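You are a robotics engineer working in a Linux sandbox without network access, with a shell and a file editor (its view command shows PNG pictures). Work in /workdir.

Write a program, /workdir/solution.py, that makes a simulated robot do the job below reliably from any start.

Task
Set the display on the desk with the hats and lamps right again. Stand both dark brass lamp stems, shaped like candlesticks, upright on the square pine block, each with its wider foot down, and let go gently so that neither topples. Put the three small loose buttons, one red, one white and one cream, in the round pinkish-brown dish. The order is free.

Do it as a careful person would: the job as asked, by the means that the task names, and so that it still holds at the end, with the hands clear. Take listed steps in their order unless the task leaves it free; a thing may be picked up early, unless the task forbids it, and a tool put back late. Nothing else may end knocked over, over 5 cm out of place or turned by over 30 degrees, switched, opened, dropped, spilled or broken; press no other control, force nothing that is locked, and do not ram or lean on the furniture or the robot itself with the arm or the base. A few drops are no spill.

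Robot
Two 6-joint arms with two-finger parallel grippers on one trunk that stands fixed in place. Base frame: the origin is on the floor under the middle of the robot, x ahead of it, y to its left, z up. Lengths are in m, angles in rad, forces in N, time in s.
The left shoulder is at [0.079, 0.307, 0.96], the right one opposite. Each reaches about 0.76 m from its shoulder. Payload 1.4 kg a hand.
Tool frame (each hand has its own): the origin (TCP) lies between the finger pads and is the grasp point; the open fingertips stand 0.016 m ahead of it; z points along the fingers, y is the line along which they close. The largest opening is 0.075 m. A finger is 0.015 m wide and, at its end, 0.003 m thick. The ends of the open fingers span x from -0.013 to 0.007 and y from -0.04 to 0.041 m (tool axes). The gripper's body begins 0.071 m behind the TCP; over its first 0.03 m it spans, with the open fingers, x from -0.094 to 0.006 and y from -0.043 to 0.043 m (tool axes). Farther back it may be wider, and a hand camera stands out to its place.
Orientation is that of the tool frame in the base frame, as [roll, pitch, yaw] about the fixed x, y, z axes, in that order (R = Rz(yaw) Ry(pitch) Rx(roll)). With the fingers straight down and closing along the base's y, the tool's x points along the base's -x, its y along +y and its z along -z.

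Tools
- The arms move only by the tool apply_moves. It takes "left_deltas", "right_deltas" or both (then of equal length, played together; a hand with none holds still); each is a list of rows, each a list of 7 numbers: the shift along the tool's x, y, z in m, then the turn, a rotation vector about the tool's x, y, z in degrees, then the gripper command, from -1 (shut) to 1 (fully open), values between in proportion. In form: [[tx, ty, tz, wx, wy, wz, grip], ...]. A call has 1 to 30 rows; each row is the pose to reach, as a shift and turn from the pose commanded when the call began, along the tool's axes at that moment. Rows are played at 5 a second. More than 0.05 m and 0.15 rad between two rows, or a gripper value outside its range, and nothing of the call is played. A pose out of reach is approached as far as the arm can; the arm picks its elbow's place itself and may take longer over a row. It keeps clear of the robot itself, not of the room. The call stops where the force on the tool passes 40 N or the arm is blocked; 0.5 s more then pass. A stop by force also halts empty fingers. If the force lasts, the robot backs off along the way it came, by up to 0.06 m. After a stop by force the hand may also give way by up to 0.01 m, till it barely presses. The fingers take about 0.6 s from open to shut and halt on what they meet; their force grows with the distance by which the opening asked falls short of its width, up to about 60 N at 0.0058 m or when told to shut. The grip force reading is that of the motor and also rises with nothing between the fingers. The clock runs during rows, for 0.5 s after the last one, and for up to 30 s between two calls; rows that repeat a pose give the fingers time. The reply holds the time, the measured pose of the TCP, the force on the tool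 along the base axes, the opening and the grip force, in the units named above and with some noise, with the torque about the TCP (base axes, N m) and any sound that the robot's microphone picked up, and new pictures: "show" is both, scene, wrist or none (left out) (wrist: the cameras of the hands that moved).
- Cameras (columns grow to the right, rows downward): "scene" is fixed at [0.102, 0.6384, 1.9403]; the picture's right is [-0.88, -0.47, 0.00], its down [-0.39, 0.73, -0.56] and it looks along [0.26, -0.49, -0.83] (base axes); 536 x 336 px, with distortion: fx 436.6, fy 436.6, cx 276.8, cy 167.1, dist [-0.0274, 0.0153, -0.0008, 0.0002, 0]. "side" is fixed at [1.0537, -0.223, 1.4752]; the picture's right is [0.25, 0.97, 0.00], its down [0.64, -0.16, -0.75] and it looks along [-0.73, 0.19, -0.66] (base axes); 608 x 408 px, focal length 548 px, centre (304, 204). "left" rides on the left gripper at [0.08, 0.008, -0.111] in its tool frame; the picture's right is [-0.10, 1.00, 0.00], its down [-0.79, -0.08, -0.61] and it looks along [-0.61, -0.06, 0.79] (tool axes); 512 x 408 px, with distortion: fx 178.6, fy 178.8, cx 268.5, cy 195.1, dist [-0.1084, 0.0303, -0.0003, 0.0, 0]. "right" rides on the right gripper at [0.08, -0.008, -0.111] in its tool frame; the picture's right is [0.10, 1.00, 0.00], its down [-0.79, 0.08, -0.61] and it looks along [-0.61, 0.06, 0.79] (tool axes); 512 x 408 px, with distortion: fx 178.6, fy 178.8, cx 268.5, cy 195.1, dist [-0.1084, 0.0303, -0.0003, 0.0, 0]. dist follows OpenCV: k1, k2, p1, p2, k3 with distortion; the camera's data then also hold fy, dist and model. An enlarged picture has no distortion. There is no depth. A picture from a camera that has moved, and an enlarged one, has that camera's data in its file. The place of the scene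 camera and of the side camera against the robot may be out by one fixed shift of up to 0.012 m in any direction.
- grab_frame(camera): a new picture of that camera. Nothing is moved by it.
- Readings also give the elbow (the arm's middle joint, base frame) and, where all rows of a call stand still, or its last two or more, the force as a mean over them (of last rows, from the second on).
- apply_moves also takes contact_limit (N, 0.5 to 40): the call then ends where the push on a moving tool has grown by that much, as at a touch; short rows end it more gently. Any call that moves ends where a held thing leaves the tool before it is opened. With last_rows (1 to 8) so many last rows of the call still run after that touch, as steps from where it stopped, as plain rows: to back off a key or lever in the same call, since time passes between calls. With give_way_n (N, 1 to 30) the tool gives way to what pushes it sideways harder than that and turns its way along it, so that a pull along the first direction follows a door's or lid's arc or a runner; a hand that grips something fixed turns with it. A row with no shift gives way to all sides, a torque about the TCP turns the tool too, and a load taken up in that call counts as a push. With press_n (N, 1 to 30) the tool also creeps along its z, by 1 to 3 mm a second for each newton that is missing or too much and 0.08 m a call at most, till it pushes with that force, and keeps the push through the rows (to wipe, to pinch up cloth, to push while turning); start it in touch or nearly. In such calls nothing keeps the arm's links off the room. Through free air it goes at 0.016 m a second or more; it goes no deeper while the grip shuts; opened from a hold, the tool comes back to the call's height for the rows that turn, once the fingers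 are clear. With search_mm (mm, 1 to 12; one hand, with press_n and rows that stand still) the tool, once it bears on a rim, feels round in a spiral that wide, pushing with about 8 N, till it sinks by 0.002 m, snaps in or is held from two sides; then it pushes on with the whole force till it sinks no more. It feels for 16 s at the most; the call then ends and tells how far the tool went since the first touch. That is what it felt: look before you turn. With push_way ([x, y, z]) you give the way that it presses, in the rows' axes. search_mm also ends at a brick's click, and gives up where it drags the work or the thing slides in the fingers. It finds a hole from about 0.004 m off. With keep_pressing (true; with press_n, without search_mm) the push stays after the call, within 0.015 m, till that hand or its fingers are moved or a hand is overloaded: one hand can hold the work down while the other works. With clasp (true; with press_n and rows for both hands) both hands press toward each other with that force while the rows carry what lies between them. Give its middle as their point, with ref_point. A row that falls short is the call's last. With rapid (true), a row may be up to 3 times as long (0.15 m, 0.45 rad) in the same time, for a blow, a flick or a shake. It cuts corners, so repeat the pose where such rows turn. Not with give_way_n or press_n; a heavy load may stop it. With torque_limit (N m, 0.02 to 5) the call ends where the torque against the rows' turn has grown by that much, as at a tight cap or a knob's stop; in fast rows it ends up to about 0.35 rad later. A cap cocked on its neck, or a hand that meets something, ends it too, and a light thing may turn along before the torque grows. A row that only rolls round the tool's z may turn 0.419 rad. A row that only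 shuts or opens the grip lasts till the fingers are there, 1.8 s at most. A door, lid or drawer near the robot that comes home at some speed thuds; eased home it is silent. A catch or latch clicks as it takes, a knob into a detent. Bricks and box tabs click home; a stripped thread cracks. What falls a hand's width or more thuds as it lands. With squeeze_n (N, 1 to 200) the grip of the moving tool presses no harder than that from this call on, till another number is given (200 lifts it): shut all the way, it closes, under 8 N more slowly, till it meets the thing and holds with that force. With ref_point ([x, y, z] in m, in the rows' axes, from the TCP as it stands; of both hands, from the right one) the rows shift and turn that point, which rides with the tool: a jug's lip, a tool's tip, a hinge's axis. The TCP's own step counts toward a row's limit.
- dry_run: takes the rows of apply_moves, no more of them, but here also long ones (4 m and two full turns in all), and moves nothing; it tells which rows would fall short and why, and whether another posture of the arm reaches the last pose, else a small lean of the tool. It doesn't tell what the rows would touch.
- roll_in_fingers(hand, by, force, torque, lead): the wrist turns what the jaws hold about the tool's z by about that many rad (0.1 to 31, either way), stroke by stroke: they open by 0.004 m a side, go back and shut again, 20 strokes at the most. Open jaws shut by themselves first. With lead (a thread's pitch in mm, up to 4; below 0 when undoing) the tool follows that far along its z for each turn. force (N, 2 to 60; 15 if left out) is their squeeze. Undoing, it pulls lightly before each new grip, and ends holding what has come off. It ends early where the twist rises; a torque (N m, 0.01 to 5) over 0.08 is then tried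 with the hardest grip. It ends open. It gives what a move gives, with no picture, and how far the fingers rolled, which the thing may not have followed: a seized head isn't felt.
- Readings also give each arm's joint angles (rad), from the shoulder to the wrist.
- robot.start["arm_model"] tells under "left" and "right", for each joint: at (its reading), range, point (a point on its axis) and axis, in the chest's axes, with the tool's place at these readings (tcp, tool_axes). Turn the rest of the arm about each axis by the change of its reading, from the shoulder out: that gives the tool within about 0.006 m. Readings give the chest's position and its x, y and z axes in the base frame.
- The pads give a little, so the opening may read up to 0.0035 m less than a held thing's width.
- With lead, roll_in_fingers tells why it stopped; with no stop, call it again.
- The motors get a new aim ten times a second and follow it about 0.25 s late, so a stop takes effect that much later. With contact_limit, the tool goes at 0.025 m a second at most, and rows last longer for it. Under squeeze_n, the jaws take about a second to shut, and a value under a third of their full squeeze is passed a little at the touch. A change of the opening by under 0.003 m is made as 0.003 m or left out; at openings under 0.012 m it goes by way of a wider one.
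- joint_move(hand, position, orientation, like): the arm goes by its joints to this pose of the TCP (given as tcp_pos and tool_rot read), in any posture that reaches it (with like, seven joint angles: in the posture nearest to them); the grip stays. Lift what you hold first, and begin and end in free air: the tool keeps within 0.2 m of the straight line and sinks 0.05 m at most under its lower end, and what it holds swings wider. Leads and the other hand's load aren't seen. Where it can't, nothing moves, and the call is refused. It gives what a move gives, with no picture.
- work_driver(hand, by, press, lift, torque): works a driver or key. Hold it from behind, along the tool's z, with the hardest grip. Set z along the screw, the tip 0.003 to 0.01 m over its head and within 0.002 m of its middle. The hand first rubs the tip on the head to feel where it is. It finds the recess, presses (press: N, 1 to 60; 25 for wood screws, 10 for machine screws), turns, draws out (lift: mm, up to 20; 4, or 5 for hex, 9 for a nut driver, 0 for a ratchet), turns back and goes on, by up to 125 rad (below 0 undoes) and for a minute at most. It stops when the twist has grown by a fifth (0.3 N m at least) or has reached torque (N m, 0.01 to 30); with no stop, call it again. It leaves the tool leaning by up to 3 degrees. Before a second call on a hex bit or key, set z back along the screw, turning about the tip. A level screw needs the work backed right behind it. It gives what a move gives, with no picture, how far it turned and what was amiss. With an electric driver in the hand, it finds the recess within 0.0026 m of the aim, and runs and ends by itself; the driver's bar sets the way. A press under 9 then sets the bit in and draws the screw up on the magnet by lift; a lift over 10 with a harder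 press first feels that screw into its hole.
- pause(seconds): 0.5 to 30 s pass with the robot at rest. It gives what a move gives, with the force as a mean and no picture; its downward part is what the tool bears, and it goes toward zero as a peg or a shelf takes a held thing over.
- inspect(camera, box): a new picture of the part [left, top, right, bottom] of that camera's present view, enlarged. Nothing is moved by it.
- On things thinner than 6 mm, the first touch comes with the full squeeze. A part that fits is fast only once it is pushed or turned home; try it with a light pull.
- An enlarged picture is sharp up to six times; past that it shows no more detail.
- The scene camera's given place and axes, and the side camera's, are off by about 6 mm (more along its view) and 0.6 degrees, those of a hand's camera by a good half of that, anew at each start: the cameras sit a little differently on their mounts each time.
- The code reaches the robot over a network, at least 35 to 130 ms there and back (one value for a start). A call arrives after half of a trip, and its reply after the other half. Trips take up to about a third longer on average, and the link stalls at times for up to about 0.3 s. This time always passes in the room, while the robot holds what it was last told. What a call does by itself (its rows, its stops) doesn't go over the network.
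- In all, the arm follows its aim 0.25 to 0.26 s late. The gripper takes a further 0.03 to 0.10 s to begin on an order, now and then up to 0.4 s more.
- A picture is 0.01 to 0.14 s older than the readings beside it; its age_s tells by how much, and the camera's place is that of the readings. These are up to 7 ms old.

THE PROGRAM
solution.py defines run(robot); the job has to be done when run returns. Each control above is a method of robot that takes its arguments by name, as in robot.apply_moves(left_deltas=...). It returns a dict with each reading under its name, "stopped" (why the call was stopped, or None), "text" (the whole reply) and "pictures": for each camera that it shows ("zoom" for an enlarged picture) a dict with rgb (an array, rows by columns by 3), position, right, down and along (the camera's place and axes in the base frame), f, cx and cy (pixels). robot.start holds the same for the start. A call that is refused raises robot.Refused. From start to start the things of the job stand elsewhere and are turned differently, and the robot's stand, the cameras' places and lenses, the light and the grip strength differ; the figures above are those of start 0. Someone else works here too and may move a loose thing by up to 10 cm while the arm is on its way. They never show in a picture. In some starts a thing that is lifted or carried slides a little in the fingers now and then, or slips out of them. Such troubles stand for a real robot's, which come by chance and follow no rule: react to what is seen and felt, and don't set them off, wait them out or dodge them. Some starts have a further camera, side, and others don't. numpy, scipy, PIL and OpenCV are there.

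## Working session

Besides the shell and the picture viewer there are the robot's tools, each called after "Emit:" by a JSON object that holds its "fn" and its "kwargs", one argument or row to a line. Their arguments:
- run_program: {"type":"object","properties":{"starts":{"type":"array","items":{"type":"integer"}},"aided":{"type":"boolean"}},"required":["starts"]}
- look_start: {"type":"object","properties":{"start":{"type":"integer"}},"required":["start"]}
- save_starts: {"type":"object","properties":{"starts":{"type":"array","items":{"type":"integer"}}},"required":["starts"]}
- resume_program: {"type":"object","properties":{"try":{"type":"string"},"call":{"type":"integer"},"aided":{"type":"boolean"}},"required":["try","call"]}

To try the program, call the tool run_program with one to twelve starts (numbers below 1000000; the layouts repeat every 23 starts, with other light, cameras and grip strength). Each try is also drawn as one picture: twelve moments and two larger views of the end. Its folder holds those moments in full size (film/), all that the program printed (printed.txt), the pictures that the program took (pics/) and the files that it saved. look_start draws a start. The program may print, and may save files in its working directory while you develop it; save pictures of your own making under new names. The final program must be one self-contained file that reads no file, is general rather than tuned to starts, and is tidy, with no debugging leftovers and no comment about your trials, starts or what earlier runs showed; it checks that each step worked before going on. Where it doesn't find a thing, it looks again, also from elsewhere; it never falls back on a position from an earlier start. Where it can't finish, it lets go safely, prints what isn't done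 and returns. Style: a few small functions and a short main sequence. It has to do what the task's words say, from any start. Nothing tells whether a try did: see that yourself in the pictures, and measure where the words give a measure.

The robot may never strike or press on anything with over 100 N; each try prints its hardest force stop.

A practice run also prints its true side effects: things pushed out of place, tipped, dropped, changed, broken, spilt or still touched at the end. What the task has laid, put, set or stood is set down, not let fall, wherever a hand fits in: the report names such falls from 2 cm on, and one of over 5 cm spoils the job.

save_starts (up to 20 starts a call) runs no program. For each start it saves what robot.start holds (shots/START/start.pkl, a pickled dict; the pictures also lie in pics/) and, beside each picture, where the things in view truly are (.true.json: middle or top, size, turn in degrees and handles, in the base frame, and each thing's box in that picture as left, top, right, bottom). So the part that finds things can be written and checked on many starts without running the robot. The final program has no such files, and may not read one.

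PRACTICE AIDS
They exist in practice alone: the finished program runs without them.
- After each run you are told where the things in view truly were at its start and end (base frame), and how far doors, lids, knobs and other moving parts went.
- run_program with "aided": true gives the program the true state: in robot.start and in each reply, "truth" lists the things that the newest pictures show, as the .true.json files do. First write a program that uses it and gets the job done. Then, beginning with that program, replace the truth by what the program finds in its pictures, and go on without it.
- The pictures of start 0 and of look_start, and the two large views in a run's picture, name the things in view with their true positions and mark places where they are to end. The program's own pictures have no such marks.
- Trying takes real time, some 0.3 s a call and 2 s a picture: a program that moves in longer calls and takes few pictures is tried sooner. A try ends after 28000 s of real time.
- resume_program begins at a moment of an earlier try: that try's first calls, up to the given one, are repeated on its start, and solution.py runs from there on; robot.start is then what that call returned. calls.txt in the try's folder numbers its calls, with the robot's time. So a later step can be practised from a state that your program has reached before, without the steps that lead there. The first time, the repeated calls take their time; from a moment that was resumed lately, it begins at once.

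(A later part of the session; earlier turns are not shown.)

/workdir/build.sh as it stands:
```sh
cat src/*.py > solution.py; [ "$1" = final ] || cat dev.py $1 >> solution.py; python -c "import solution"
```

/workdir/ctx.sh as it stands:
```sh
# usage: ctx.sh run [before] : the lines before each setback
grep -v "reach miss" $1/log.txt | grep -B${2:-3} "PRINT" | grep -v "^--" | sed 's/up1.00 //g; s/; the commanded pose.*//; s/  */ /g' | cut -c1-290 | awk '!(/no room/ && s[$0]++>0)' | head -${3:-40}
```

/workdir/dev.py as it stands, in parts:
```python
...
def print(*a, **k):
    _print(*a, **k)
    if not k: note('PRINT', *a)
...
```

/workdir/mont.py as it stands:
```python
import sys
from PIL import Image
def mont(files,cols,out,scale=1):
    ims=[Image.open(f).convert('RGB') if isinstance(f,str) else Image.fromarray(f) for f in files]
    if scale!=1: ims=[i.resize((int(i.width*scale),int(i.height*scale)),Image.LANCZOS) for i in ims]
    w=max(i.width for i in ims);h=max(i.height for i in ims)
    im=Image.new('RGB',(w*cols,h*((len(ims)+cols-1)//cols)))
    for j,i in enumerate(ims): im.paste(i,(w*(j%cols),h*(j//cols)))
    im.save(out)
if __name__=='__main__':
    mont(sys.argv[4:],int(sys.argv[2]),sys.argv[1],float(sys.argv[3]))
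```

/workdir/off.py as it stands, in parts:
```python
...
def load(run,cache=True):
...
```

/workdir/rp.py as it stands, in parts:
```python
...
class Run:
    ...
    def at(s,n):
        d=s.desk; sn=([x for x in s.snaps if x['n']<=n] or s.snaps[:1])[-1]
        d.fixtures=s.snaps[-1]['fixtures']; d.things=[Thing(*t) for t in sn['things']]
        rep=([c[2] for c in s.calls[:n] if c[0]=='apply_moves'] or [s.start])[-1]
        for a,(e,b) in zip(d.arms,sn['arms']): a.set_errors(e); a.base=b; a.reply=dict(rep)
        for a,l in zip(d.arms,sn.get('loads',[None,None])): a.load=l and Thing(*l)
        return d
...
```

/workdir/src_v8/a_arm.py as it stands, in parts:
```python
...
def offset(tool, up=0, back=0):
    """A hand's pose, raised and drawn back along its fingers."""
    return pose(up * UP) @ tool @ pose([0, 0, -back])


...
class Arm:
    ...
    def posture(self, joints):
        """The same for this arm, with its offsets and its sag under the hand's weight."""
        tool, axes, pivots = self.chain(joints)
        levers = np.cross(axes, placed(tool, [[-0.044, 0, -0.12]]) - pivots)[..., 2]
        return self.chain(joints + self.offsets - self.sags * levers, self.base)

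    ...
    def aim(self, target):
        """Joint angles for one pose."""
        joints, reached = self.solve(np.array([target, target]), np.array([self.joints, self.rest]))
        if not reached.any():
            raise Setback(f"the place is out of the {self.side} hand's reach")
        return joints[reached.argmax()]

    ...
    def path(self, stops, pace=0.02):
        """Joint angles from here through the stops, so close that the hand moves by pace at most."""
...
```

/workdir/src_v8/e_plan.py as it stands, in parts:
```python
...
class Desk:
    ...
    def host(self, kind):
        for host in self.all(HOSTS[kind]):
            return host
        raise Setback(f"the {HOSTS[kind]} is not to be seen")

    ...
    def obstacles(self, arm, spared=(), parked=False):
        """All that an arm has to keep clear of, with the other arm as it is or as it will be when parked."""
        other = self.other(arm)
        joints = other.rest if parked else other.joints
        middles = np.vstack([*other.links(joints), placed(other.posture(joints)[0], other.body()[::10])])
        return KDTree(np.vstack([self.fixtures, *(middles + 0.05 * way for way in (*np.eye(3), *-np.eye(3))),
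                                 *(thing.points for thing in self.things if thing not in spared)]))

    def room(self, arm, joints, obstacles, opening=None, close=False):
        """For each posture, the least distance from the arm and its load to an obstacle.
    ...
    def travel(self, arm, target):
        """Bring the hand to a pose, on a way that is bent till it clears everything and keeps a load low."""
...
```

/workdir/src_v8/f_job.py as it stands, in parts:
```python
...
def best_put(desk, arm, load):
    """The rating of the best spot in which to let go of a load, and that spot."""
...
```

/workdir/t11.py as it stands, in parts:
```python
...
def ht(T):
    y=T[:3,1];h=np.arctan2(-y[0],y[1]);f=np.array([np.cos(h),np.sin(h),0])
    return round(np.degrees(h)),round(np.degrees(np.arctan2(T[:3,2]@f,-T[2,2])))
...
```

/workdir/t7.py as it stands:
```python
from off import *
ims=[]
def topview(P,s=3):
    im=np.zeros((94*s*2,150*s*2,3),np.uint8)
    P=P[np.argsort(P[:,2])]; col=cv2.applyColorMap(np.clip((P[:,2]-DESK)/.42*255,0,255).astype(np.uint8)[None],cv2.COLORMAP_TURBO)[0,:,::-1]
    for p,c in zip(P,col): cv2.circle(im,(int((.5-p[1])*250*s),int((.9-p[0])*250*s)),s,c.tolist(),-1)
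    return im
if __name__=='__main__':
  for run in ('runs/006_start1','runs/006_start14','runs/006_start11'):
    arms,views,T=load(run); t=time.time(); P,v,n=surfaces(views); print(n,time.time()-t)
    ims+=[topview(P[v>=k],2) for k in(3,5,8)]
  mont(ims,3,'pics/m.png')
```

View /workdir/pics/m.png

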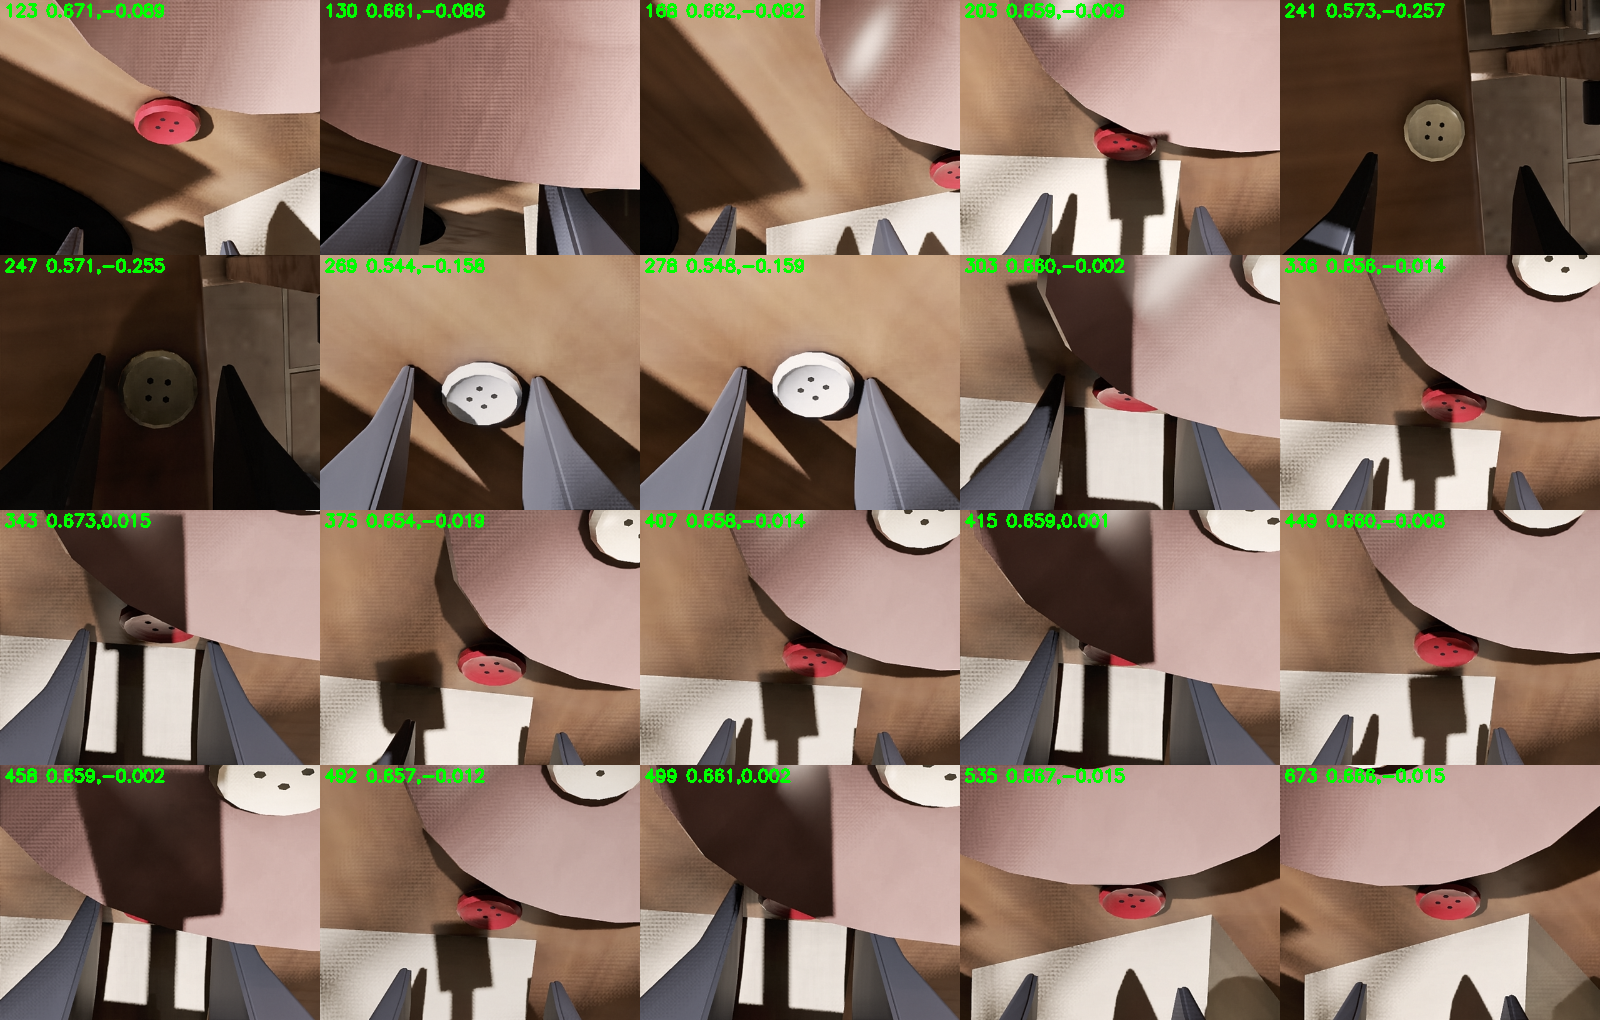

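```bash
cd /workdir && echo "ATTEMPTS=5" > few.py && sh build.sh few.py && cat mkresume.py ed.py t67.py pics.py ov.py
```

```text
import sys,pickle,base64,zlib,os
s=pickle.load(open(f'runs/{sys.argv[1]}/log.pkl','rb'))[0]
keep={k:s[k] for k in ('arm_model','chest position','chest axes')}; keep['pictures']={k:{**s['pictures'][k],'rgb':0*s['pictures'][k]['rgb']} for k in('left','right')}
open('cache/res.py','w').write(open('resume.py').read()+f"_FIRST={base64.b64encode(zlib.compress(pickle.dumps(keep)))!r}\n"); os.system('sh build.sh cache/res.py')
def sub(p,*pairs):
    p='/workdir/'+p; s=open(p).read()
    for a,b in pairs:
        assert s.count(a)==1,(p,a,s.count(a)); s=s.replace(a,b)
    open(p,'w').write(s)
def between(path,a,b,new):
    s=open(path).read(); i=s.index(a); j=s.index(b,i) if b else len(s); open(path,'w').write(s[:i]+new+s[j:])
# can a button that was moved 5-10 cm be taken?
from rp import *
import glob,time
rng=np.random.default_rng(0)
for run in sum((sorted(glob.glob(a)) for a in sys.argv[1:]),[]):
    r=Run(run); first=r.at(stocks(r)[0]).all('button'); d=r.at(10**6); base=[t for t in d.things if t.kind!='button']
    B=d.host('stem').frame[:2,3]; D=d.host('button').frame[:2,3]; low=KDTree(np.vstack([d.fixtures[d.fixtures[:,2]<0.80],d.host('stem').points])[:,:2]); out=[]
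    while len(out)<8:
        a=rng.uniform(0,6.3); p=first[rng.integers(len(first))].frame[:2,3]+rng.uniform(.05,.1)*np.array([np.cos(a),np.sin(a)])
        u,v=(p-B)@[-.707,-.707],(p-B)@[.707,-.707]
        if u>0.205 or np.linalg.norm(p-D)<0.07 or low.query(p)[0]<0.025 or np.linalg.norm(p-B-[.223,-.293])<0.115: continue
        b=Thing('button',pose([*p,DESK])); d.things=base+[b]
        try: arm,hold=best_take(d,b); x=d.rate(arm,(b.frame@hold)[None],'button',b)[0]; s=f"{x*100:.0f}{arm.side[0]}{ht(b.frame@hold)[1]}"
        except Setback: s='NONE'
        out.append(f"({u*100:.0f},{v*100:.0f}){s}")
    print(run[5:].replace('start',''),' '.join(out),flush=True)
import sys,pickle,numpy as np,cv2
from mont import mont
start,calls,snaps=pickle.load(open(sys.argv[1]+'/log.pkl','rb')); ims=[]
for n in map(int,sys.argv[2:]):
    for p in calls[n-1][2]['pictures'].values():
        im=cv2.resize(p['rgb'][::-1,::-1],(480,382),interpolation=cv2.INTER_AREA); cv2.putText(im,str(n),(5,20),0,.7,(0,255,0),2); ims.append(im)
mont(ims,3,'pics/m.png')
"""overlay of what the program knew on its pictures: ov.py RUN call..."""
from rp import *
r=Run(sys.argv[1]); ims=[]
for n in map(int,sys.argv[2:]):
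    v=r.view(n); im=(np.sqrt(v.rgb*255.)).astype(np.uint8); arm=v.arm
    for t in r.desk.things+([Thing(arm.load.kind,arm.tool@arm.load.frame)] if arm.load else []):
        for p in v.pixels(placed(t.frame,outline(v,t.kind,t.frame)[0])): cv2.circle(im,tuple(p.astype(int)),0,(0,255,0),1)
    im[cv2.Canny(v.free*255,50,100)>0]=(255,0,0)
    im=cv2.resize(im[::-1,::-1],(480,382),interpolation=cv2.INTER_AREA); cv2.putText(im,str(n),(5,20),0,.7,(0,255,0),2); ims.append(im)
mont(ims,3,'pics/m.png')
```

Emit:
{"fn": "run_program", "kwargs": {
  "starts": [134,127,131],
  "aided": true
}}

```text
start 134: the program ran to its end; ended at 575 s after 245 calls; force stops 0; side effects: none; picture: runs/024_start134/film.png
truly, at the start (base frame, m): tarnished brass stem middle [0.679, 0.211, 0.832], turned -154.0 degrees; pine lamp plinth middle [0.527, 0.067, 0.777], turned -135.0 degrees; tarnished brass stem middle [0.489, -0.132, 0.832], turned -131.0 degrees; red button middle [0.642, -0.095, 0.762], turned 65.0 degrees; pin dish middle [0.561, -0.061, 0.772], turned -135.0 degrees; white button middle [0.545, -0.163, 0.762], turned -34.0 degrees; cream button middle [0.568, -0.262, 0.762], turned 33.0 degrees; needle book middle [0.438, -0.056, 0.767], turned -125.0 degrees; sketch pad middle [0.417, -0.573, 0.959], turned -127.0 degrees
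truly, at the end (base frame, m): tarnished brass stem middle [0.494, 0.065, 0.867], turned 177.0 degrees; pine lamp plinth middle [0.527, 0.067, 0.777], turned -135.0 degrees; tarnished brass stem middle [0.566, 0.07, 0.867], turned -118.0 degrees; red button middle [0.564, -0.065, 0.766], turned 76.0 degrees; pin dish middle [0.561, -0.062, 0.772], turned -134.0 degrees; white button middle [0.553, -0.051, 0.769], turned 17.0 degrees; cream button middle [0.553, -0.076, 0.77], turned -38.0 degrees; needle book middle [0.438, -0.056, 0.767], turned -125.0 degrees; sketch pad middle [0.417, -0.573, 0.959], turned -127.0 degrees
truly, parts that move: desk drawer three slides from 0 (shut) to 287 (open) mm: 0 at the start, 0 to 0 on the way, 0 at the end; desk drawer two slides from 0 (shut) to 287 (open) mm: 0 at the start, 0 to 0 on the way, 0 at the end
Looking again: the button is not seen where it was

start 127: the program ran to its end; ended at 753 s after 329 calls; force stops 0; side effects: button2 on the floor; picture: runs/024_start127/film.png
truly, at the start (base frame, m): tarnished brass stem middle [0.581, 0.146, 0.832], turned -80.0 degrees; pine lamp plinth middle [0.421, 0.032, 0.777], turned -135.0 degrees; tarnished brass stem middle [0.395, -0.173, 0.832], turned 4.0 degrees; red button middle [0.427, -0.249, 0.762], turned -126.0 degrees; pin dish middle [0.455, -0.097, 0.772], turned -135.0 degrees; white button middle [0.456, -0.285, 0.762], turned 180.0 degrees; cream button middle [0.54, -0.167, 0.762], turned 166.0 degrees; needle book middle [0.332, -0.092, 0.767], turned -125.0 degrees; candle bulb middle [0.618, -0.038, 1.107], turned -135.0 degrees; tapered stone lamp middle [0.618, -0.038, 0.912], turned -135.0 degrees; black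 felt cloche middle [0.643, -0.262, 0.835], turned -135.0 degrees; sketch pad middle [0.311, -0.608, 0.959], turned -127.0 degrees; bare shade frame middle [0.705, 0.238, 1.061], turned -135.0 degrees
truly, at the end (base frame, m): tarnished brass stem middle [0.46, 0.03, 0.867], turned -131.0 degrees; pine lamp plinth middle [0.421, 0.032, 0.777], turned -135.0 degrees; tarnished brass stem middle [0.386, 0.034, 0.867], turned 8.0 degrees; red button middle [0.447, -0.091, 0.766], turned -117.0 degrees; pin dish middle [0.454, -0.098, 0.772], turned -137.0 degrees; white button middle [0.173, 0.043, 0.002], turned 81.0 degrees; cream button middle [0.464, -0.103, 0.766], turned 157.0 degrees; needle book middle [0.332, -0.092, 0.767], turned -125.0 degrees; candle bulb middle [0.618, -0.038, 1.107], turned -135.0 degrees; tapered stone lamp middle [0.618, -0.038, 0.912], turned -135.0 degrees; black felt cloche middle [0.643, -0.262, 0.835], turned -135.0 degrees; sketch pad middle [0.311, -0.608, 0.959], turned -127.0 degrees; bare shade frame middle [0.705, 0.238, 1.061], turned -135.0 degrees
truly, parts that move: desk drawer three slides from 0 (shut) to 287 (open) mm: 0 at the start, 0 to 0 on the way, 0 at the end; desk drawer two slides from 0 (shut) to 287 (open) mm: 0 at the start, 0 to 0 on the way, 0 at the end
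Looking again: there is no room to take the button
Looking again: the right hand falls short
Looking again: the button is not in the fingers
Looking again: the button is not seen where it was
Looking again: there is no room to take the button
Not done: only 2 of 3 buttons are in place at the dish

start 131: the program ran to its end; ended at 452 s after 213 calls; force stops 0; side effects: none; picture: runs/024_start131/film.png
truly, at the start (base frame, m): tarnished brass stem middle [0.629, 0.098, 0.832], turned -145.0 degrees; pine lamp plinth middle [0.456, -0.003, 0.777], turned -135.0 degrees; tarnished brass stem middle [0.429, -0.204, 0.832], turned -35.0 degrees; red button middle [0.513, -0.281, 0.762], turned 63.0 degrees; pin dish middle [0.49, -0.132, 0.772], turned -135.0 degrees; white button middle [0.514, -0.347, 0.762], turned 169.0 degrees; cream button middle [0.46, -0.265, 0.762], turned -35.0 degrees; needle book middle [0.368, -0.127, 0.767], turned -125.0 degrees; candle bulb middle [0.653, -0.073, 1.107], turned -135.0 degrees; black felt cloche middle [0.679, -0.297, 0.835], turned -135.0 degrees; tapered stone lamp middle [0.653, -0.073, 0.912], turned -135.0 degrees; sketch pad middle [0.347, -0.643, 0.959], turned -127.0 degrees
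truly, at the end (base frame, m): tarnished brass stem middle [0.496, -0.006, 0.867], turned 164.0 degrees; pine lamp plinth middle [0.456, -0.003, 0.777], turned -135.0 degrees; tarnished brass stem middle [0.419, 0.001, 0.867], turned -25.0 degrees; red button middle [0.502, -0.131, 0.766], turned 82.0 degrees; pin dish middle [0.489, -0.132, 0.772], turned -134.0 degrees; white button middle [0.489, -0.145, 0.769], turned 48.0 degrees; cream button middle [0.482, -0.119, 0.766], turned -16.0 degrees; needle book middle [0.368, -0.127, 0.767], turned -125.0 degrees; candle bulb middle [0.653, -0.073, 1.107], turned -135.0 degrees; black felt cloche middle [0.679, -0.297, 0.835], turned -135.0 degrees; sketch pad middle [0.347, -0.643, 0.959], turned -127.0 degrees; tapered stone lamp middle [0.653, -0.073, 0.912], turned -135.0 degrees
truly, parts that move: desk drawer three slides from 0 (shut) to 287 (open) mm: 0 at the start, 0 to 0 on the way, 0 at the end
Looking again: there is no room to take the button
```

```bash
cd /workdir; grep -n PRINT runs/024_start127/log.txt; sed -n '1,6p' runs/024_start127/log.txt | cut -c1-420; awk '/PRINT/{c++} c>=1' runs/024_start127/log.txt | cut -c1-420 | head -130
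```

```text
118:PRINT Looking again: there is no room to take the button
180:PRINT Looking again: the right hand falls short
211:PRINT Looking again: the button is not in the fingers
220:PRINT Looking again: the button is not seen where it was
222:PRINT Looking again: there is no room to take the button
224:PRINT Not done: only 2 of 3 buttons are in place at the dish
   take_stock 27v block [417.9  29.4 760.2] up1.00 m0.78; dish [452.8 -99.  759.6] up1.00 m0.70; stem [578.9 143.4 759.3] up1.00 m0.76; stem [ 391.7 -176.1  760.8] up1.00 m0.67; button [ 537.2 -169.6  760. ] up1.00 m0.88; button [ 452.7 -287.1  760.1] up1.00 m0.82; button [ 617.8 -147.6  756.3] up1.00 m0.52 (91s)
   best_take stem left [580.6 143.8 839.1] h15 t50.0 l0.0 rate 0.97 (6s)
49 107s take/grip l 3 [290.7 407.2 996.6] h0 t1.9 l-0.6 w68.0 g0 [ 0 -2 -2] 
50 112s take/travel l 23 [521.2 127.7 937. ] h15 t49.8 l-0.4 w68.0 g0 [-1  2  1] 
51      true brass stem [581. 146. 832.] tilt 0
   best_fit sight stem shift [-6.  -0.8  4.1] m0.82 (1s)
PRINT Looking again: there is no room to take the button
   take_stock 16v block [418.2  28.7 760.2] up1.00 m0.83; dish [454.1 -99.4 759.6] up1.00 m0.74; stem [384.5  29.4 795.8] up1.00 m0.85; stem [458.5  26.1 794.3] up1.00 m0.84; button [ 461.  -103.   761.6] up1.00 m0.98; button [ 453.2 -288.1  759.3] up1.00 m0.90; button [ 425.1 -251.6  759.6] up1.00 m0.72 (32s)
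   best_take button right [ 423.4 -252.6  775.6] h30 t0.0 l0.0 rate 0.84 (19s)
156 337s take/grip r 3 [ 280.6 -180.1 1022. ] h-0 t0.8 l0.4 w38.0 g0 [-3 -1 -1] 
157 341s take/travel r 17 [ 423.7 -250.5  823.7] h30 t0.2 l0.1 w38.0 g0 [-1  0  2] 
158      true red button [ 427. -249.  762.] tilt 0
   best_fit sight button shift [-0.6 -0.6  0. ] m0.96 (0s)
159 343s straddle/reach r 4 [ 424.4 -253.7  794.3] h30 t0.4 l-0.0 w38.0 g0 [-1  0  2] 
160 344s straddle/reach r 2 [ 421.9 -254.1  784.7] h30 t-0.1 l-0.1 w38.0 g0 [-1  0  1] 
161 345s straddle/reach r 2 [ 420.8 -253.7  780.1] h30 t0.1 l-0.0 w38.0 g0 [-1  0  2] 
   reach miss [-0.5 -0.3 -0.5] [ 0.  -0.1  0. ] (6s)
162 346s straddle/touch_down r 4 [ 420.7 -253.7  771.7] h30 t0.0 l0.0 w38.0 g0 [-2 -1  3] 
163 348s straddle/touch_down r 4 [ 421.2 -253.6  771.6] h30 t0.2 l0.1 w32.0 g0 [0 0 4] 
164      true red button [ 427. -249.  762.] tilt 0
   best_fit sight button shift [2.6 2.  0. ] m0.97 (0s)
165 349s take/straddle r 5 [ 416.8 -255.7  804.4] h30 t-1.3 l0.2 w38.0 g0 [ 1 -2 -2] 
166 351s straddle/reach r 3 [ 427.7 -252.7  795.6] h30 t0.9 l-0.6 w38.0 g0 [-4 -2  2] 
167 352s straddle/reach r 3 [ 424.1 -252.   781.2] h30 t0.3 l0.0 w38.0 g0 [1 0 1] 
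168 353s straddle/reach r 2 [ 423.2 -251.3  774.7] h30 t-0.4 l0.3 w38.0 g0 [-5  0  1] 
169 354s straddle/reach r 2 [ 423.8 -250.3  774.6] h30 t-0.3 l0.1 w38.0 g0 [-3  0  0] 
170 355s straddle/reach r 2 [ 425.3 -250.2  775.5] h30 t-0.0 l0.0 w38.0 g0 [-1  0  0] 
   reach miss [ 0.5  0.9 -1.1] [-0.   0.1 -0.2] (9s)
171 356s straddle/touch_down r 4 [ 428.6 -249.3  771.4] h30 t0.6 l-0.1 w38.0 g0 [-4  0  2] 
172 358s straddle/touch_down r 4 [ 428.3 -249.9  771.2] h30 t0.6 l-0.0 w32.0 g0 [-1  0  4] 
173      true red button [ 427. -249.  762.] tilt 0
   best_fit sight button shift [-0.   0.5  0. ] m0.97 (0s)
   straddle [-3.1  0.8 -0. ] (30s)
174 360s take/grip r 3 [ 427.8 -248.1  771.4] h30 t0.7 l0.3 w19.5 g14 [0 2 6] 
175 362s take/withdraw r 6 [ 421.1 -249.1  807.2] h30 t-0.5 l0.7 w19.5 g14 [-2  0 -1] 
   best_put 0.77 (1s)
176 366s put/travel r 12 [448.3 -96.8 804.6] h50 t19.7 l-0.7 w19.5 g14 [8 2 0] 
177      true red button [451. -95. 794.] tilt 19
   best_fit sight dish shift [-2.2  0.2  1. ] m0.89 (0s)
178 367s put/reach r 3 [445.8 -95.2 796.5] h50 t20.5 l-0.8 w19.5 g14 [3 0 0] 
179 368s put/reach r 2 [442.7 -94.4 791.5] h50 t20.6 l-0.1 w19.5 g14 [-1  0  2] 
180 369s put/reach r 2 [441.1 -94.8 787.9] h50 t20.3 l0.1 w19.5 g14 [ 1 -1  2] 
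   reach miss [-0.1 -0.2  0.6] [ 0.2 -0.1  0. ] (9s)
181      true red button [444. -93. 778.] tilt 19
   best_fit sight dish shift [ 2.5  2.5 -2.2] m0.88 (0s)
182 372s release/grip r 8 [440.5 -93.8 786.8] h50 t20.2 l0.2 w29.5 g0 [-2 -1  1] 
183 375s release/withdraw r 14 [ 418.2 -114.3  900.8] h50 t18.7 l0.8 w29.5 g0 [-1  0 -3] 
184      true red button [442. -89. 766.] tilt 0
   best_fit sight button shift [-4.1 -2.4  0. ] m0.93 (0s)
   best_take button right [ 451.3 -285.8  776. ] h129 t-30.0 l0.0 rate 0.68 (24s)
185 400s take/grip r 3 [ 419.4 -113.8  902.6] h50 t19.0 l0.6 w37.5 g0 [ 1  1 -1] 
186 406s take/travel r 23 [ 445.7 -270.7  824.4] h129 t-29.4 l-1.5 w37.5 g0 [-1  0  1] 
187      true ite button [ 456. -285.  762.] tilt 0
   best_fit sight button shift [-0.3  2.2  0. ] m0.97 (0s)
188 408s straddle/reach r 4 [ 449.4 -278.8  792.8] h129 t-30.1 l-0.3 w37.5 g0 [-1  2  2] 
189 408s straddle/reach r 2 [ 450.4 -283.   785.8] h129 t-30.2 l-0.2 w37.5 g0 [-1  0  3] 
190 410s straddle/reach r 2 [ 448.3 -283.7  780.6] h129 t-30.0 l0.3 w37.5 g0 [0 0 3] 
   reach miss [-1.1 -0.1 -0.4] [-0.2  0.3  0.1] (6s)
191 411s straddle/touch_down r 4 [ 449.4 -284.4  772.6] h129 t-30.1 l0.2 w37.5 g0 [0 2 4] 
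192 412s straddle/touch_down r 4 [ 449.7 -284.   772.8] h129 t-30.4 l0.2 w31.5 g0 [-1  0  5] 
193      true ite button [ 456. -285.  762.] tilt 0
   best_fit sight button shift [0.4 0.3 0. ] m0.94 (0s)
   straddle [-0.3 -1.8  0.1] (12s)
194 414s take/grip r 3 [ 451.2 -284.3  772.6] h129 t-30.9 l-0.0 w20.8 g16 [-1  1  4] 
195 416s take/withdraw r 6 [ 437.  -277.1  808. ] h129 t-30.0 l1.7 w20.8 g16 [ 0 -1 -2] 
   best_put 0.62 (1s)
196 439s put/travel r 23 [ 296.7 -182.5  843.5] h85 t1.7 l-18.9 w20.8 g17 [ 2  2 -1] 
197 441s put/travel r 22 [ 214.  -187.6  816.5] h63 t19.3 l-11.5 w20.8 g17 [2 2 0] 
PRINT Looking again: the right hand falls short
198 458s put_back/travel r 20 [ 212.8 -187.7  815.5] h63 t19.3 l-11.4 w20.8 g16 [1 2 1] 
199 459s put_back/touch_down r 25 [ 212.8 -187.7  815.5] h63 t19.3 l-11.4 w20.8 g16 [2 2 0] 
200 461s release/grip r 8 [ 212.8 -186.1  815.6] h63 t19.7 l-11.3 w30.7 g0 [1 0 1] 
201 465s release/withdraw r 14 [ 187.6 -203.2  936.8] h63 t19.8 l-10.7 w30.7 g0 [ 0 -1 -2] 
   take_stock 15v block [417.9  28.5 761.1] up1.00 m0.83; dish [452.5 -99.  760.8] up1.00 m0.76; stem [457.7  25.9 795. ] up1.00 m0.82; stem [383.7  29.1 796.8] up1.00 m0.78; button [ 459.7 -102.   765.3] up1.00 m0.86; button [442.1 -89.3 763.7] up1.00 m0.85; button [ 449.7 -104.2  786.7] up1.00 m0.49 (33s)
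   best_take button right [ 445.5 -107.   801.9] h33 t20.0 l0.0 rate 0.94 (15s)
228 536s take/grip r 3 [ 279.5 -180.5 1015.9] h-1 t0.1 l0.3 w37.7 g0 [-1  0 -1] 
229 539s take/travel r 16 [ 438.3 -111.   850.9] h33 t20.4 l-0.1 w37.7 g0 [ 0 -1  2] 
230      true red button [442. -89. 766.] tilt 0
   best_fit sight button shift [-5.2 -6.4  0. ] m0.80 (0s)
231 541s straddle/reach r 4 [ 438.1 -112.9  820.2] h33 t20.2 l-0.3 w37.7 g0 [0 0 2] 
232 542s straddle/reach r 2 [ 439.1 -112.3  809.7] h33 t19.8 l0.1 w37.7 g0 [0 1 2] 
233 543s straddle/reach r 2 [ 438.4 -114.1  806.6] h33 t19.8 l0.0 w37.7 g0 [2 2 1] 
   reach miss [-0.5 -0.1 -0.3] [-0.1  0.2  0.3] (6s)
234 544s straddle/touch_down r 4 [ 440.1 -114.2  796.5] h33 t20.1 l0.0 w37.7 g0 [1 0 2] 
235 546s straddle/touch_down r 4 [ 439.8 -114.4  784.3] h33 t20.3 l-0.0 w31.8 g0 [0 0 2] 
236      true red button [442. -89. 766.] tilt 0
   best_fit sight button shift [12.5  3.3  0. ] m0.88 (0s)
237 548s take/straddle r 5 [ 429.6 -119.4  817.6] h33 t19.5 l0.1 w37.7 g0 [ 1  1 -1] 
238 549s straddle/reach r 4 [ 442.7 -113.9  807. ] h33 t19.5 l0.1 w37.7 g0 [-4 -1  1] 
239 550s straddle/reach r 3 [ 451.1 -111.3  794.5] h33 t20.4 l-0.0 w37.7 g0 [-1 -1  1] 
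240 551s straddle/reach r 2 [ 451.2 -110.8  788.3] h33 t19.9 l0.0 w37.7 g0 [-3 -1  1] 
   reach miss [-0.5 -0.6  0. ] [-0.   0.1 -0.1] (6s)
241 553s straddle/touch_down r 4 [ 454.  -109.1  782.6] h33 t20.5 l0.1 w37.7 g0 [-2 -1  2] 
242 555s straddle/touch_down r 4 [ 455.5 -108.1  781.8] h33 t20.9 l0.1 w30.0 g0 [-3 -1  4] 
243      true eam button [ 463. -100.  766.] tilt 0
   best_fit sight button shift [1.3 1.7 0. ] m0.94 (0s)
   straddle [-1.6  0.4 -1.1] (29s)
244 558s take/grip r 3 [ 457.7 -105.9  781.5] h33 t21.6 l0.3 w1.0 g1 [-4 -2  5] 
245 560s take/withdraw r 6 [ 445.1 -112.5  815.1] h33 t19.7 l0.5 w0.8 g0 [ 5  4 -1] 
PRINT Looking again: the button is not in the fingers
246 562s release/grip r 8 [ 444.  -113.1  814.5] h33 t19.5 l0.6 w30.5 g0 [ 3  2 -2] 
247 565s release/withdraw r 14 [ 420. -131.  938.] h33 t19.0 l0.5 w30.5 g0 [ 0  0 -2] 
   take_stock 16v block [417.3  28.9 760.9] up1.00 m0.76; dish [452.5 -99.5 760.5] up1.00 m0.73; stem [458.   26.4 794.1] up1.00 m0.80; stem [384.   30.4 795.1] up1.00 m0.78; button [ 460.4 -107.1  763.8] up1.00 m0.94; button [443.5 -92.3 765.2] up1.00 m0.80; button [ 277.8 -313.   759.9] up1.00 m0.61 (31s)
   best_take button right [ 277.7 -313.4  776.2] h75 t-10.0 l0.0 rate 0.98 (15s)
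275 636s take/grip r 3 [ 283.4 -178.9 1021.6] h0 t1.0 l0.3 w37.5 g0 [-2  0 -2] 
276 640s take/travel r 19 [ 277.7 -305.2  822. ] h75 t-9.4 l0.2 w37.5 g0 [1 2 1] 
277      true red button [447. -91. 766.] tilt 0
   best_fit sight button shift [-1.4  8.3  0. ] m0.22 (0s)
PRINT Looking again: the button is not seen where it was
   take_stock 15v block [418.3  28.9 759.9] up1.00 m0.83; dish [ 452.7 -100.1  759.7] up1.00 m0.81; stem [457.8  26.1 794.6] up1.00 m0.82; stem [384.   30.3 795.5] up1.00 m0.80; button [ 461.1 -105.9  764. ] up1.00 m0.93; button [445.5 -91.7 763.4] up1.00 m0.88; button [ 619.  -147.9  755.3] up1.00 m0.48 (32s)
PRINT Looking again: there is no room to take the button
   take_stock 15v block [418.1  28.9 760. ] up1.00 m0.81; dish [ 453.6 -100.6  759.6] up1.00 m0.77; stem [384.4  29.6 796.2] up1.00 m0.82; stem [458.5  26.3 794.5] up1.00 m0.81; button [ 461.7 -106.6  761.5] up1.00 m0.97; button [447.9 -91.6 760.6] up1.00 m0.85; button [427.4 156.  757.1] up1.00 m0.61 (27s)
PRINT Not done: only 2 of 3 buttons are in place at the dish
real 1799.7330467700958
```

```bash
cd /workdir && sh ctx.sh runs/024_start134 16 3 | cut -c1-300; grep -n "best_take\|take_stock" runs/024_start134/log.txt | cut -c1-400;  grep -n "best_take\|take_stock\|PRINT" runs/024_start131/log.txt | cut -c1-400
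```

```text
101 true brass stem [494. 65. 867.] tilt 0
 best_fit sight stem shift [-3.2 -0.7 -0. ] m0.82 (1s)
 best_take button right [ 615.6 -100.6 776.7] h-15 t37.0 l0.0 rate 0.83 (13s)
1:   take_stock 27v block [510.   59.  760.9] up1.00 m0.72; dish [542.8 -69.1 759.7] up1.00 m0.65; stem [670.  201.5 756.5] up1.00 m0.76; stem [ 469.  -141.4  760.1] up1.00 m0.66; button [ 524.8 -173.6  759. ] up1.00 m0.85; button [ 547.6 -272.9  756.3] up1.00 m0.84; button [ 622.9 -102.6  762.3] up1.00 m0.71 (79s)
2:   best_take stem right [ 470.6 -140.8  840. ] h21 t50.0 l0.0 rate 0.98 (5s)
39:   best_take stem left [671.7 201.6 836.3] h3 t50.0 l0.0 rate 0.98 (3s)
78:   best_take button right [ 615.6 -100.6  776.7] h-15 t37.0 l0.0 rate 0.83 (13s)
95:   take_stock 16v block [508.8  59.6 761.9] up1.00 m0.72; dish [543.1 -69.1 759. ] up1.00 m0.76; stem [478.8  58.6 796.5] up1.00 m0.74; stem [553.1  61.4 793.9] up1.00 m0.71; button [ 544.5 -270.8  760.2] up1.00 m0.93; button [ 524.5 -174.4  757.6] up1.00 m0.81; button [ 624.6 -104.6  759.3] up1.00 m0.67 (34s)
96:   best_take button right [ 618.2 -105.6  774. ] h9 t30.0 l0.0 rate 0.61 (16s)
145:   best_take button right [ 521.  -174.3  773.2] h-3 t10.0 l0.0 rate 0.96 (11s)
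174:   best_take button right [ 545.  -269.   776.8] h123 t-20.1 l4.6 rate 0.68 (19s)
206:   take_stock 16v block [509.8  59.5 760.8] up1.00 m0.78; dish [541.9 -69.7 760.5] up1.00 m0.78; stem [551.6  60.2 795. ] up1.00 m0.82; stem [479.1  57.2 796.2] up1.00 m0.78; button [534.  -59.6 767.7] up1.00 m0.80; button [533.4 -84.3 770.3] up1.00 m0.69; button [ 702.9 -120.5  758.9] up1.00 m0.55 (36s)
1:   take_stock 27v block [443.8  -7.  761. ] up1.00 m0.73; dish [ 479.2 -134.9  759.8] up1.00 m0.64; stem [618.8  94.4 759.3] up1.00 m0.76; stem [ 414.9 -208.3  759.8] up1.00 m0.66; button [ 500.5 -349.9  760.5] up1.00 m0.83; button [ 498.9 -284.6  759.4] up1.00 m0.69; button [ 644.3 -184.9  757.8] up1.00 m0.49 (91s)
2:   best_take stem left [620.5  94.8 839.1] h15 t50.0 l0.0 rate 0.97 (4s)
39:   best_take stem right [ 416.5 -207.8  839.6] h15 t50.0 l0.0 rate 0.98 (6s)
75:   best_take button right [ 495.5 -285.4  775. ] h12 t10.0 l0.0 rate 0.88 (10s)
106:PRINT Looking again: there is no room to take the button
107:   take_stock 16v block [443.9  -6.6 760.3] up1.00 m0.73; dish [ 479.5 -134.   760.3] up1.00 m0.67; stem [485.4 -10.3 794.2] up1.00 m0.79; stem [407.5  -3.2 794.9] up1.00 m0.77; button [ 500.7 -350.9  759.5] up1.00 m0.90; button [ 448.  -269.5  759.3] up1.00 m0.74; button [ 491.7 -135.5  761.4] up1.00 m0.72 (31s)
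108:   best_take button right [ 446.3 -270.5  775.3] h33 t0.0 l0.0 rate 0.95 (8s)
138:   best_take button right [ 501.3 -347.   776.3] h81 t-35.0 l0.0 rate 0.65 (19s)
169:   take_stock 15v block [443.7  -6.9 761. ] up1.00 m0.75; dish [ 478.2 -134.6  760.5] up1.00 m0.71; stem [484.5 -10.6 795.2] up1.00 m0.77; stem [407.   -3.8 796.2] up1.00 m0.76; button [ 477.  -148.8  767.1] up1.00 m0.76; button [ 470.  -123.4  763.6] up1.00 m0.76; button [ 493.1 -133.2  761.3] up1.00 m0.67 (33s)
```

```bash
cd /workdir && cat > t81.py <<'E'
from rp import *
r=Run('runs/024_start127')
for n in (196,197,198,199): print(n, r.calls[n-1][2]['text'][:330].replace('\n',' | '))
d=r.at(195); arm=d.arms[0]; 
rating,spot=best_put(d,arm,arm.load); host=d.host('button'); T=offset(host.frame@spot@np.linalg.inv(arm.load.frame),.015)
print(rating,T[:3,3],ht(T)); goal=arm.aim(T); print(np.round(arm.joints,2).tolist(),np.round(goal,2).tolist())
ob=d.obstacles(arm); p=arm.path([goal]); 
print('ends',d.room(arm,np.array([arm.joints,goal]),ob)*1000)
print('direct',d.room(arm,p,ob)*1000); 
def fol(path):
    for q,x in list(zip(path,d.room(arm,path,ob)))[::3]:
        t=arm.posture(q)[0]; print(np.round(t[:3,3]*1000),ht(t),round(x*1000),np.round(q,2).tolist())
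arm.follow=fol; d.travel(arm,T)
E
OMP_NUM_THREADS=1 python t81.py; cat t61.py; cat off.py
```

```text
196 clock: 438.6 | left_tcp_pos: [0.2943, 0.4105, 0.9995] | left_tool_rot: [3.135, 0.007, -3.131] | left_contact_force: [-0.8, -0.7, -0.4] | left_torque: [0.04, -0.01, 0.0] | left_grip_width: 0.0678 | left_grip_force: 0.1 | left_joint angles: [-0.377, 0.098, 0.0, 1.646, 1.389, 1.576, -0.367] | left_elbow: [0.102, 0.3172, 1.2231] | right_tcp_pos: [0.2
197 clock: 440.6 | left_tcp_pos: [0.2943, 0.4105, 0.9995] | left_tool_rot: [3.135, 0.007, -3.131] | left_contact_force: [0.2, 0.2, 0.2] | left_torque: [0.02, 0.02, -0.01] | left_grip_width: 0.0678 | left_grip_force: 0.1 | left_joint angles: [-0.377, 0.098, 0.0, 1.646, 1.389, 1.574, -0.367] | left_elbow: [0.102, 0.3172, 1.2231] | right_tcp_pos: [0.214
198 clock: 458.2 | left_tcp_pos: [0.2944, 0.4104, 0.9996] | left_tool_rot: [3.135, 0.007, -3.131] | left_contact_force: [-0.1, -0.5, 0.6] | left_torque: [0.0, 0.03, 0.04] | left_grip_width: 0.0678 | left_grip_force: 0.0 | left_joint angles: [-0.377, 0.098, 0.0, 1.646, 1.389, 1.574, -0.367] | left_elbow: [0.102, 0.3172, 1.2231] | right_tcp_pos: [0.214
199 clock: 459.1 | left_tcp_pos: [0.2944, 0.4104, 0.9996] | left_tool_rot: [3.135, 0.007, -3.131] | left_contact_force: [-0.4, -0.3, -0.1] | left_torque: [0.0, 0.01, -0.02] | left_grip_width: 0.0678 | left_grip_force: 0.1 | left_joint angles: [-0.377, 0.098, 0.0, 1.646, 1.389, 1.574, -0.367] | left_elbow: [0.102, 0.3172, 1.2231] | right_tcp_pos: [0.2
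0.6153466606934134 [ 0.44 -0.12  0.8 ] (50, 27)
[0.38, 0.5, 0.0, 2.13, 0.36, 2.08, -1.92] [0.41, 0.54, 0.0, 1.89, 0.28, 1.37, -0.41]
ends [19.5  16.63]
direct [14.39  8.15  4.46  2.59  1.82  0.39  1.    2.69  1.47  2.14  1.56  2.24  1.44  4.57  4.5   4.76  5.38  2.7   1.15  1.39  7.16 13.81 16.63]
[ 427. -262.  809.] (128, -29) 20 [0.43, 0.49, 0.0, 2.15, 0.39, 2.07, -1.84]
[ 392. -220.  812.] (126, -28) 28 [0.59, 0.44, 0.0, 2.18, 0.45, 2.05, -1.62]
[ 351. -187.  816.] (123, -26) 31 [0.74, 0.4, 0.0, 2.21, 0.52, 2.03, -1.4]
[ 307. -163.  819.] (120, -24) 34 [0.89, 0.36, 0.0, 2.24, 0.59, 2.0, -1.17]
[ 262. -149.  823.] (117, -23) 38 [1.05, 0.31, 0.0, 2.27, 0.66, 1.98, -0.95]
[ 279. -161.  829.] (107, -16) 44 [0.92, 0.22, 0.0, 2.31, 0.59, 1.91, -0.92]
[ 296. -174.  836.] (96, -7) 50 [0.79, 0.13, 0.0, 2.35, 0.51, 1.84, -0.89]
[ 294. -184.  840.] (85, 2) 50 [0.71, 0.02, 0.0, 2.43, 0.44, 1.77, -0.8]
[ 254. -186.  830.] (74, 11) 45 [0.75, -0.13, 0.0, 2.6, 0.37, 1.71, -0.59]
[ 215. -188.  817.] (64, 19) 31 [0.78, -0.28, 0.0, 2.77, 0.29, 1.65, -0.38]
[ 231. -169.  822.] (59, 21) 36 [0.74, -0.21, 0.0, 2.69, 0.27, 1.59, -0.32]
[ 278. -144.  830.] (57, 23) 44 [0.66, -0.02, 0.0, 2.49, 0.27, 1.53, -0.35]
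[ 331. -126.  829.] (54, 24) 43 [0.58, 0.16, 0.0, 2.29, 0.27, 1.48, -0.37]
[ 386. -117.  820.] (52, 26) 34 [0.49, 0.35, 0.0, 2.09, 0.28, 1.42, -0.39]
[ 440. -117.  802.] (50, 27) 17 [0.41, 0.54, 0.0, 1.89, 0.28, 1.37, -0.41]
# old and new travel planners on logged travels
from rp import *
import re,glob,time,old3
S=[]
for run in sum((sorted(glob.glob(a)) for a in sys.argv[2:]),[]):
    r=Run(run); L=open(run+'/log.txt').read().split('\n')
    tr={int(m[1]):m[2] for l in L if (m:=re.match(r'(\d+) \S+ %s/travel (\w)'%sys.argv[1],l))}
    for n,s in list(tr.items())[:8]:
        if n-1 in tr: continue
        e=n
        while e+1 in tr: e+=1
        d=r.at(e-1); arm=d.arms[s=='l']; x=np.array(r.calls[e-1][1][arm.side+'_deltas'])[-1]; target=arm.tool@pose(x[:3],np.radians(x[3:6])); d=r.at(n-1); out=[]
        for f in (old3.Desk.travel,Desk.travel):
            got=[]; arm.follow=got.append; t=time.time(); d.__dict__.pop('room',0)
            if f is not Desk.travel: d.room=lambda *a:old3.Desk.room(d,*a)
            try: f(d,arm,target)
            except (Setback,old3.Setback) as x: out+=[0,0,0,0]; print('FAIL',run,n,f.__module__,x); continue
            p=got[0]; room=old3.Desk.room(d,arm,p,d.obstacles(arm)); T=arm.posture(p)[0]
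            z=(placed(T,arm.load.points)[...,2].min(1)-DESK).max() if arm.load else T[:,2,3].max()-DESK
            out+=[len(p),z*1000,room[2:-2].min()*1000,time.time()-t]
        S.append((arm.load.kind if arm.load else 'none',out))
for k in {k for k,_ in S}:
    A=np.array([o for j,o in S if j==k]); print(k,len(A))
    for i,name in enumerate(['rows','height','clear','time']): print('  ',name,*[np.percentile(A[:,i+j],[0,10,50,90,100]).round().astype(int) for j in(0,4)])
import pickle,time,sys,glob,os
import numpy as np
np.set_printoptions(precision=2,suppress=True,linewidth=200)
for f in sorted(glob.glob('/workdir/src/*.py')): exec(compile(open(f).read(),f,'exec'))
from mont import mont
def load(run,cache=True):
    start,log=pickle.load(open(f'{run}/log.pkl','rb'))
    class R: pass
    R.start=start
    arms={s:Arm(R,s) for s in('right','left')}; views=[]
    for side,reply,pic in [(s,start,start['pictures'][s]) for s in arms]+log:
        arms[side].reply=reply; views.append(View(arms[side],pic))
    cf='cache/'+os.path.basename(run)+'.pkl'
    if cache and os.path.exists(cf):
        for a,e in zip(arms.values(),pickle.load(open(cf,'rb'))): a.set_errors(e)
        for v in views: v.locate()
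    else:
        t=time.time(); q=calibrate(list(arms.values()),views); print(run,q,round(time.time()-t))
        os.makedirs('cache',exist_ok=True); pickle.dump([a.errors for a in arms.values()],open(cf,'wb'))
    return arms,views,start.get('truth')
def truths(T):
    out=[]
    for t in T:
        for k,n in(('button','button'),('dish','dish'),('block','plinth'),('stem','stem')):
            if n in t['name']: out.append((k,pose([*t['centre'][:2],t['foot_top_z'][0]],[0,0,np.radians(t['yaw'])]),t['name']))
    return sorted(out,key=lambda o:o[0])
```

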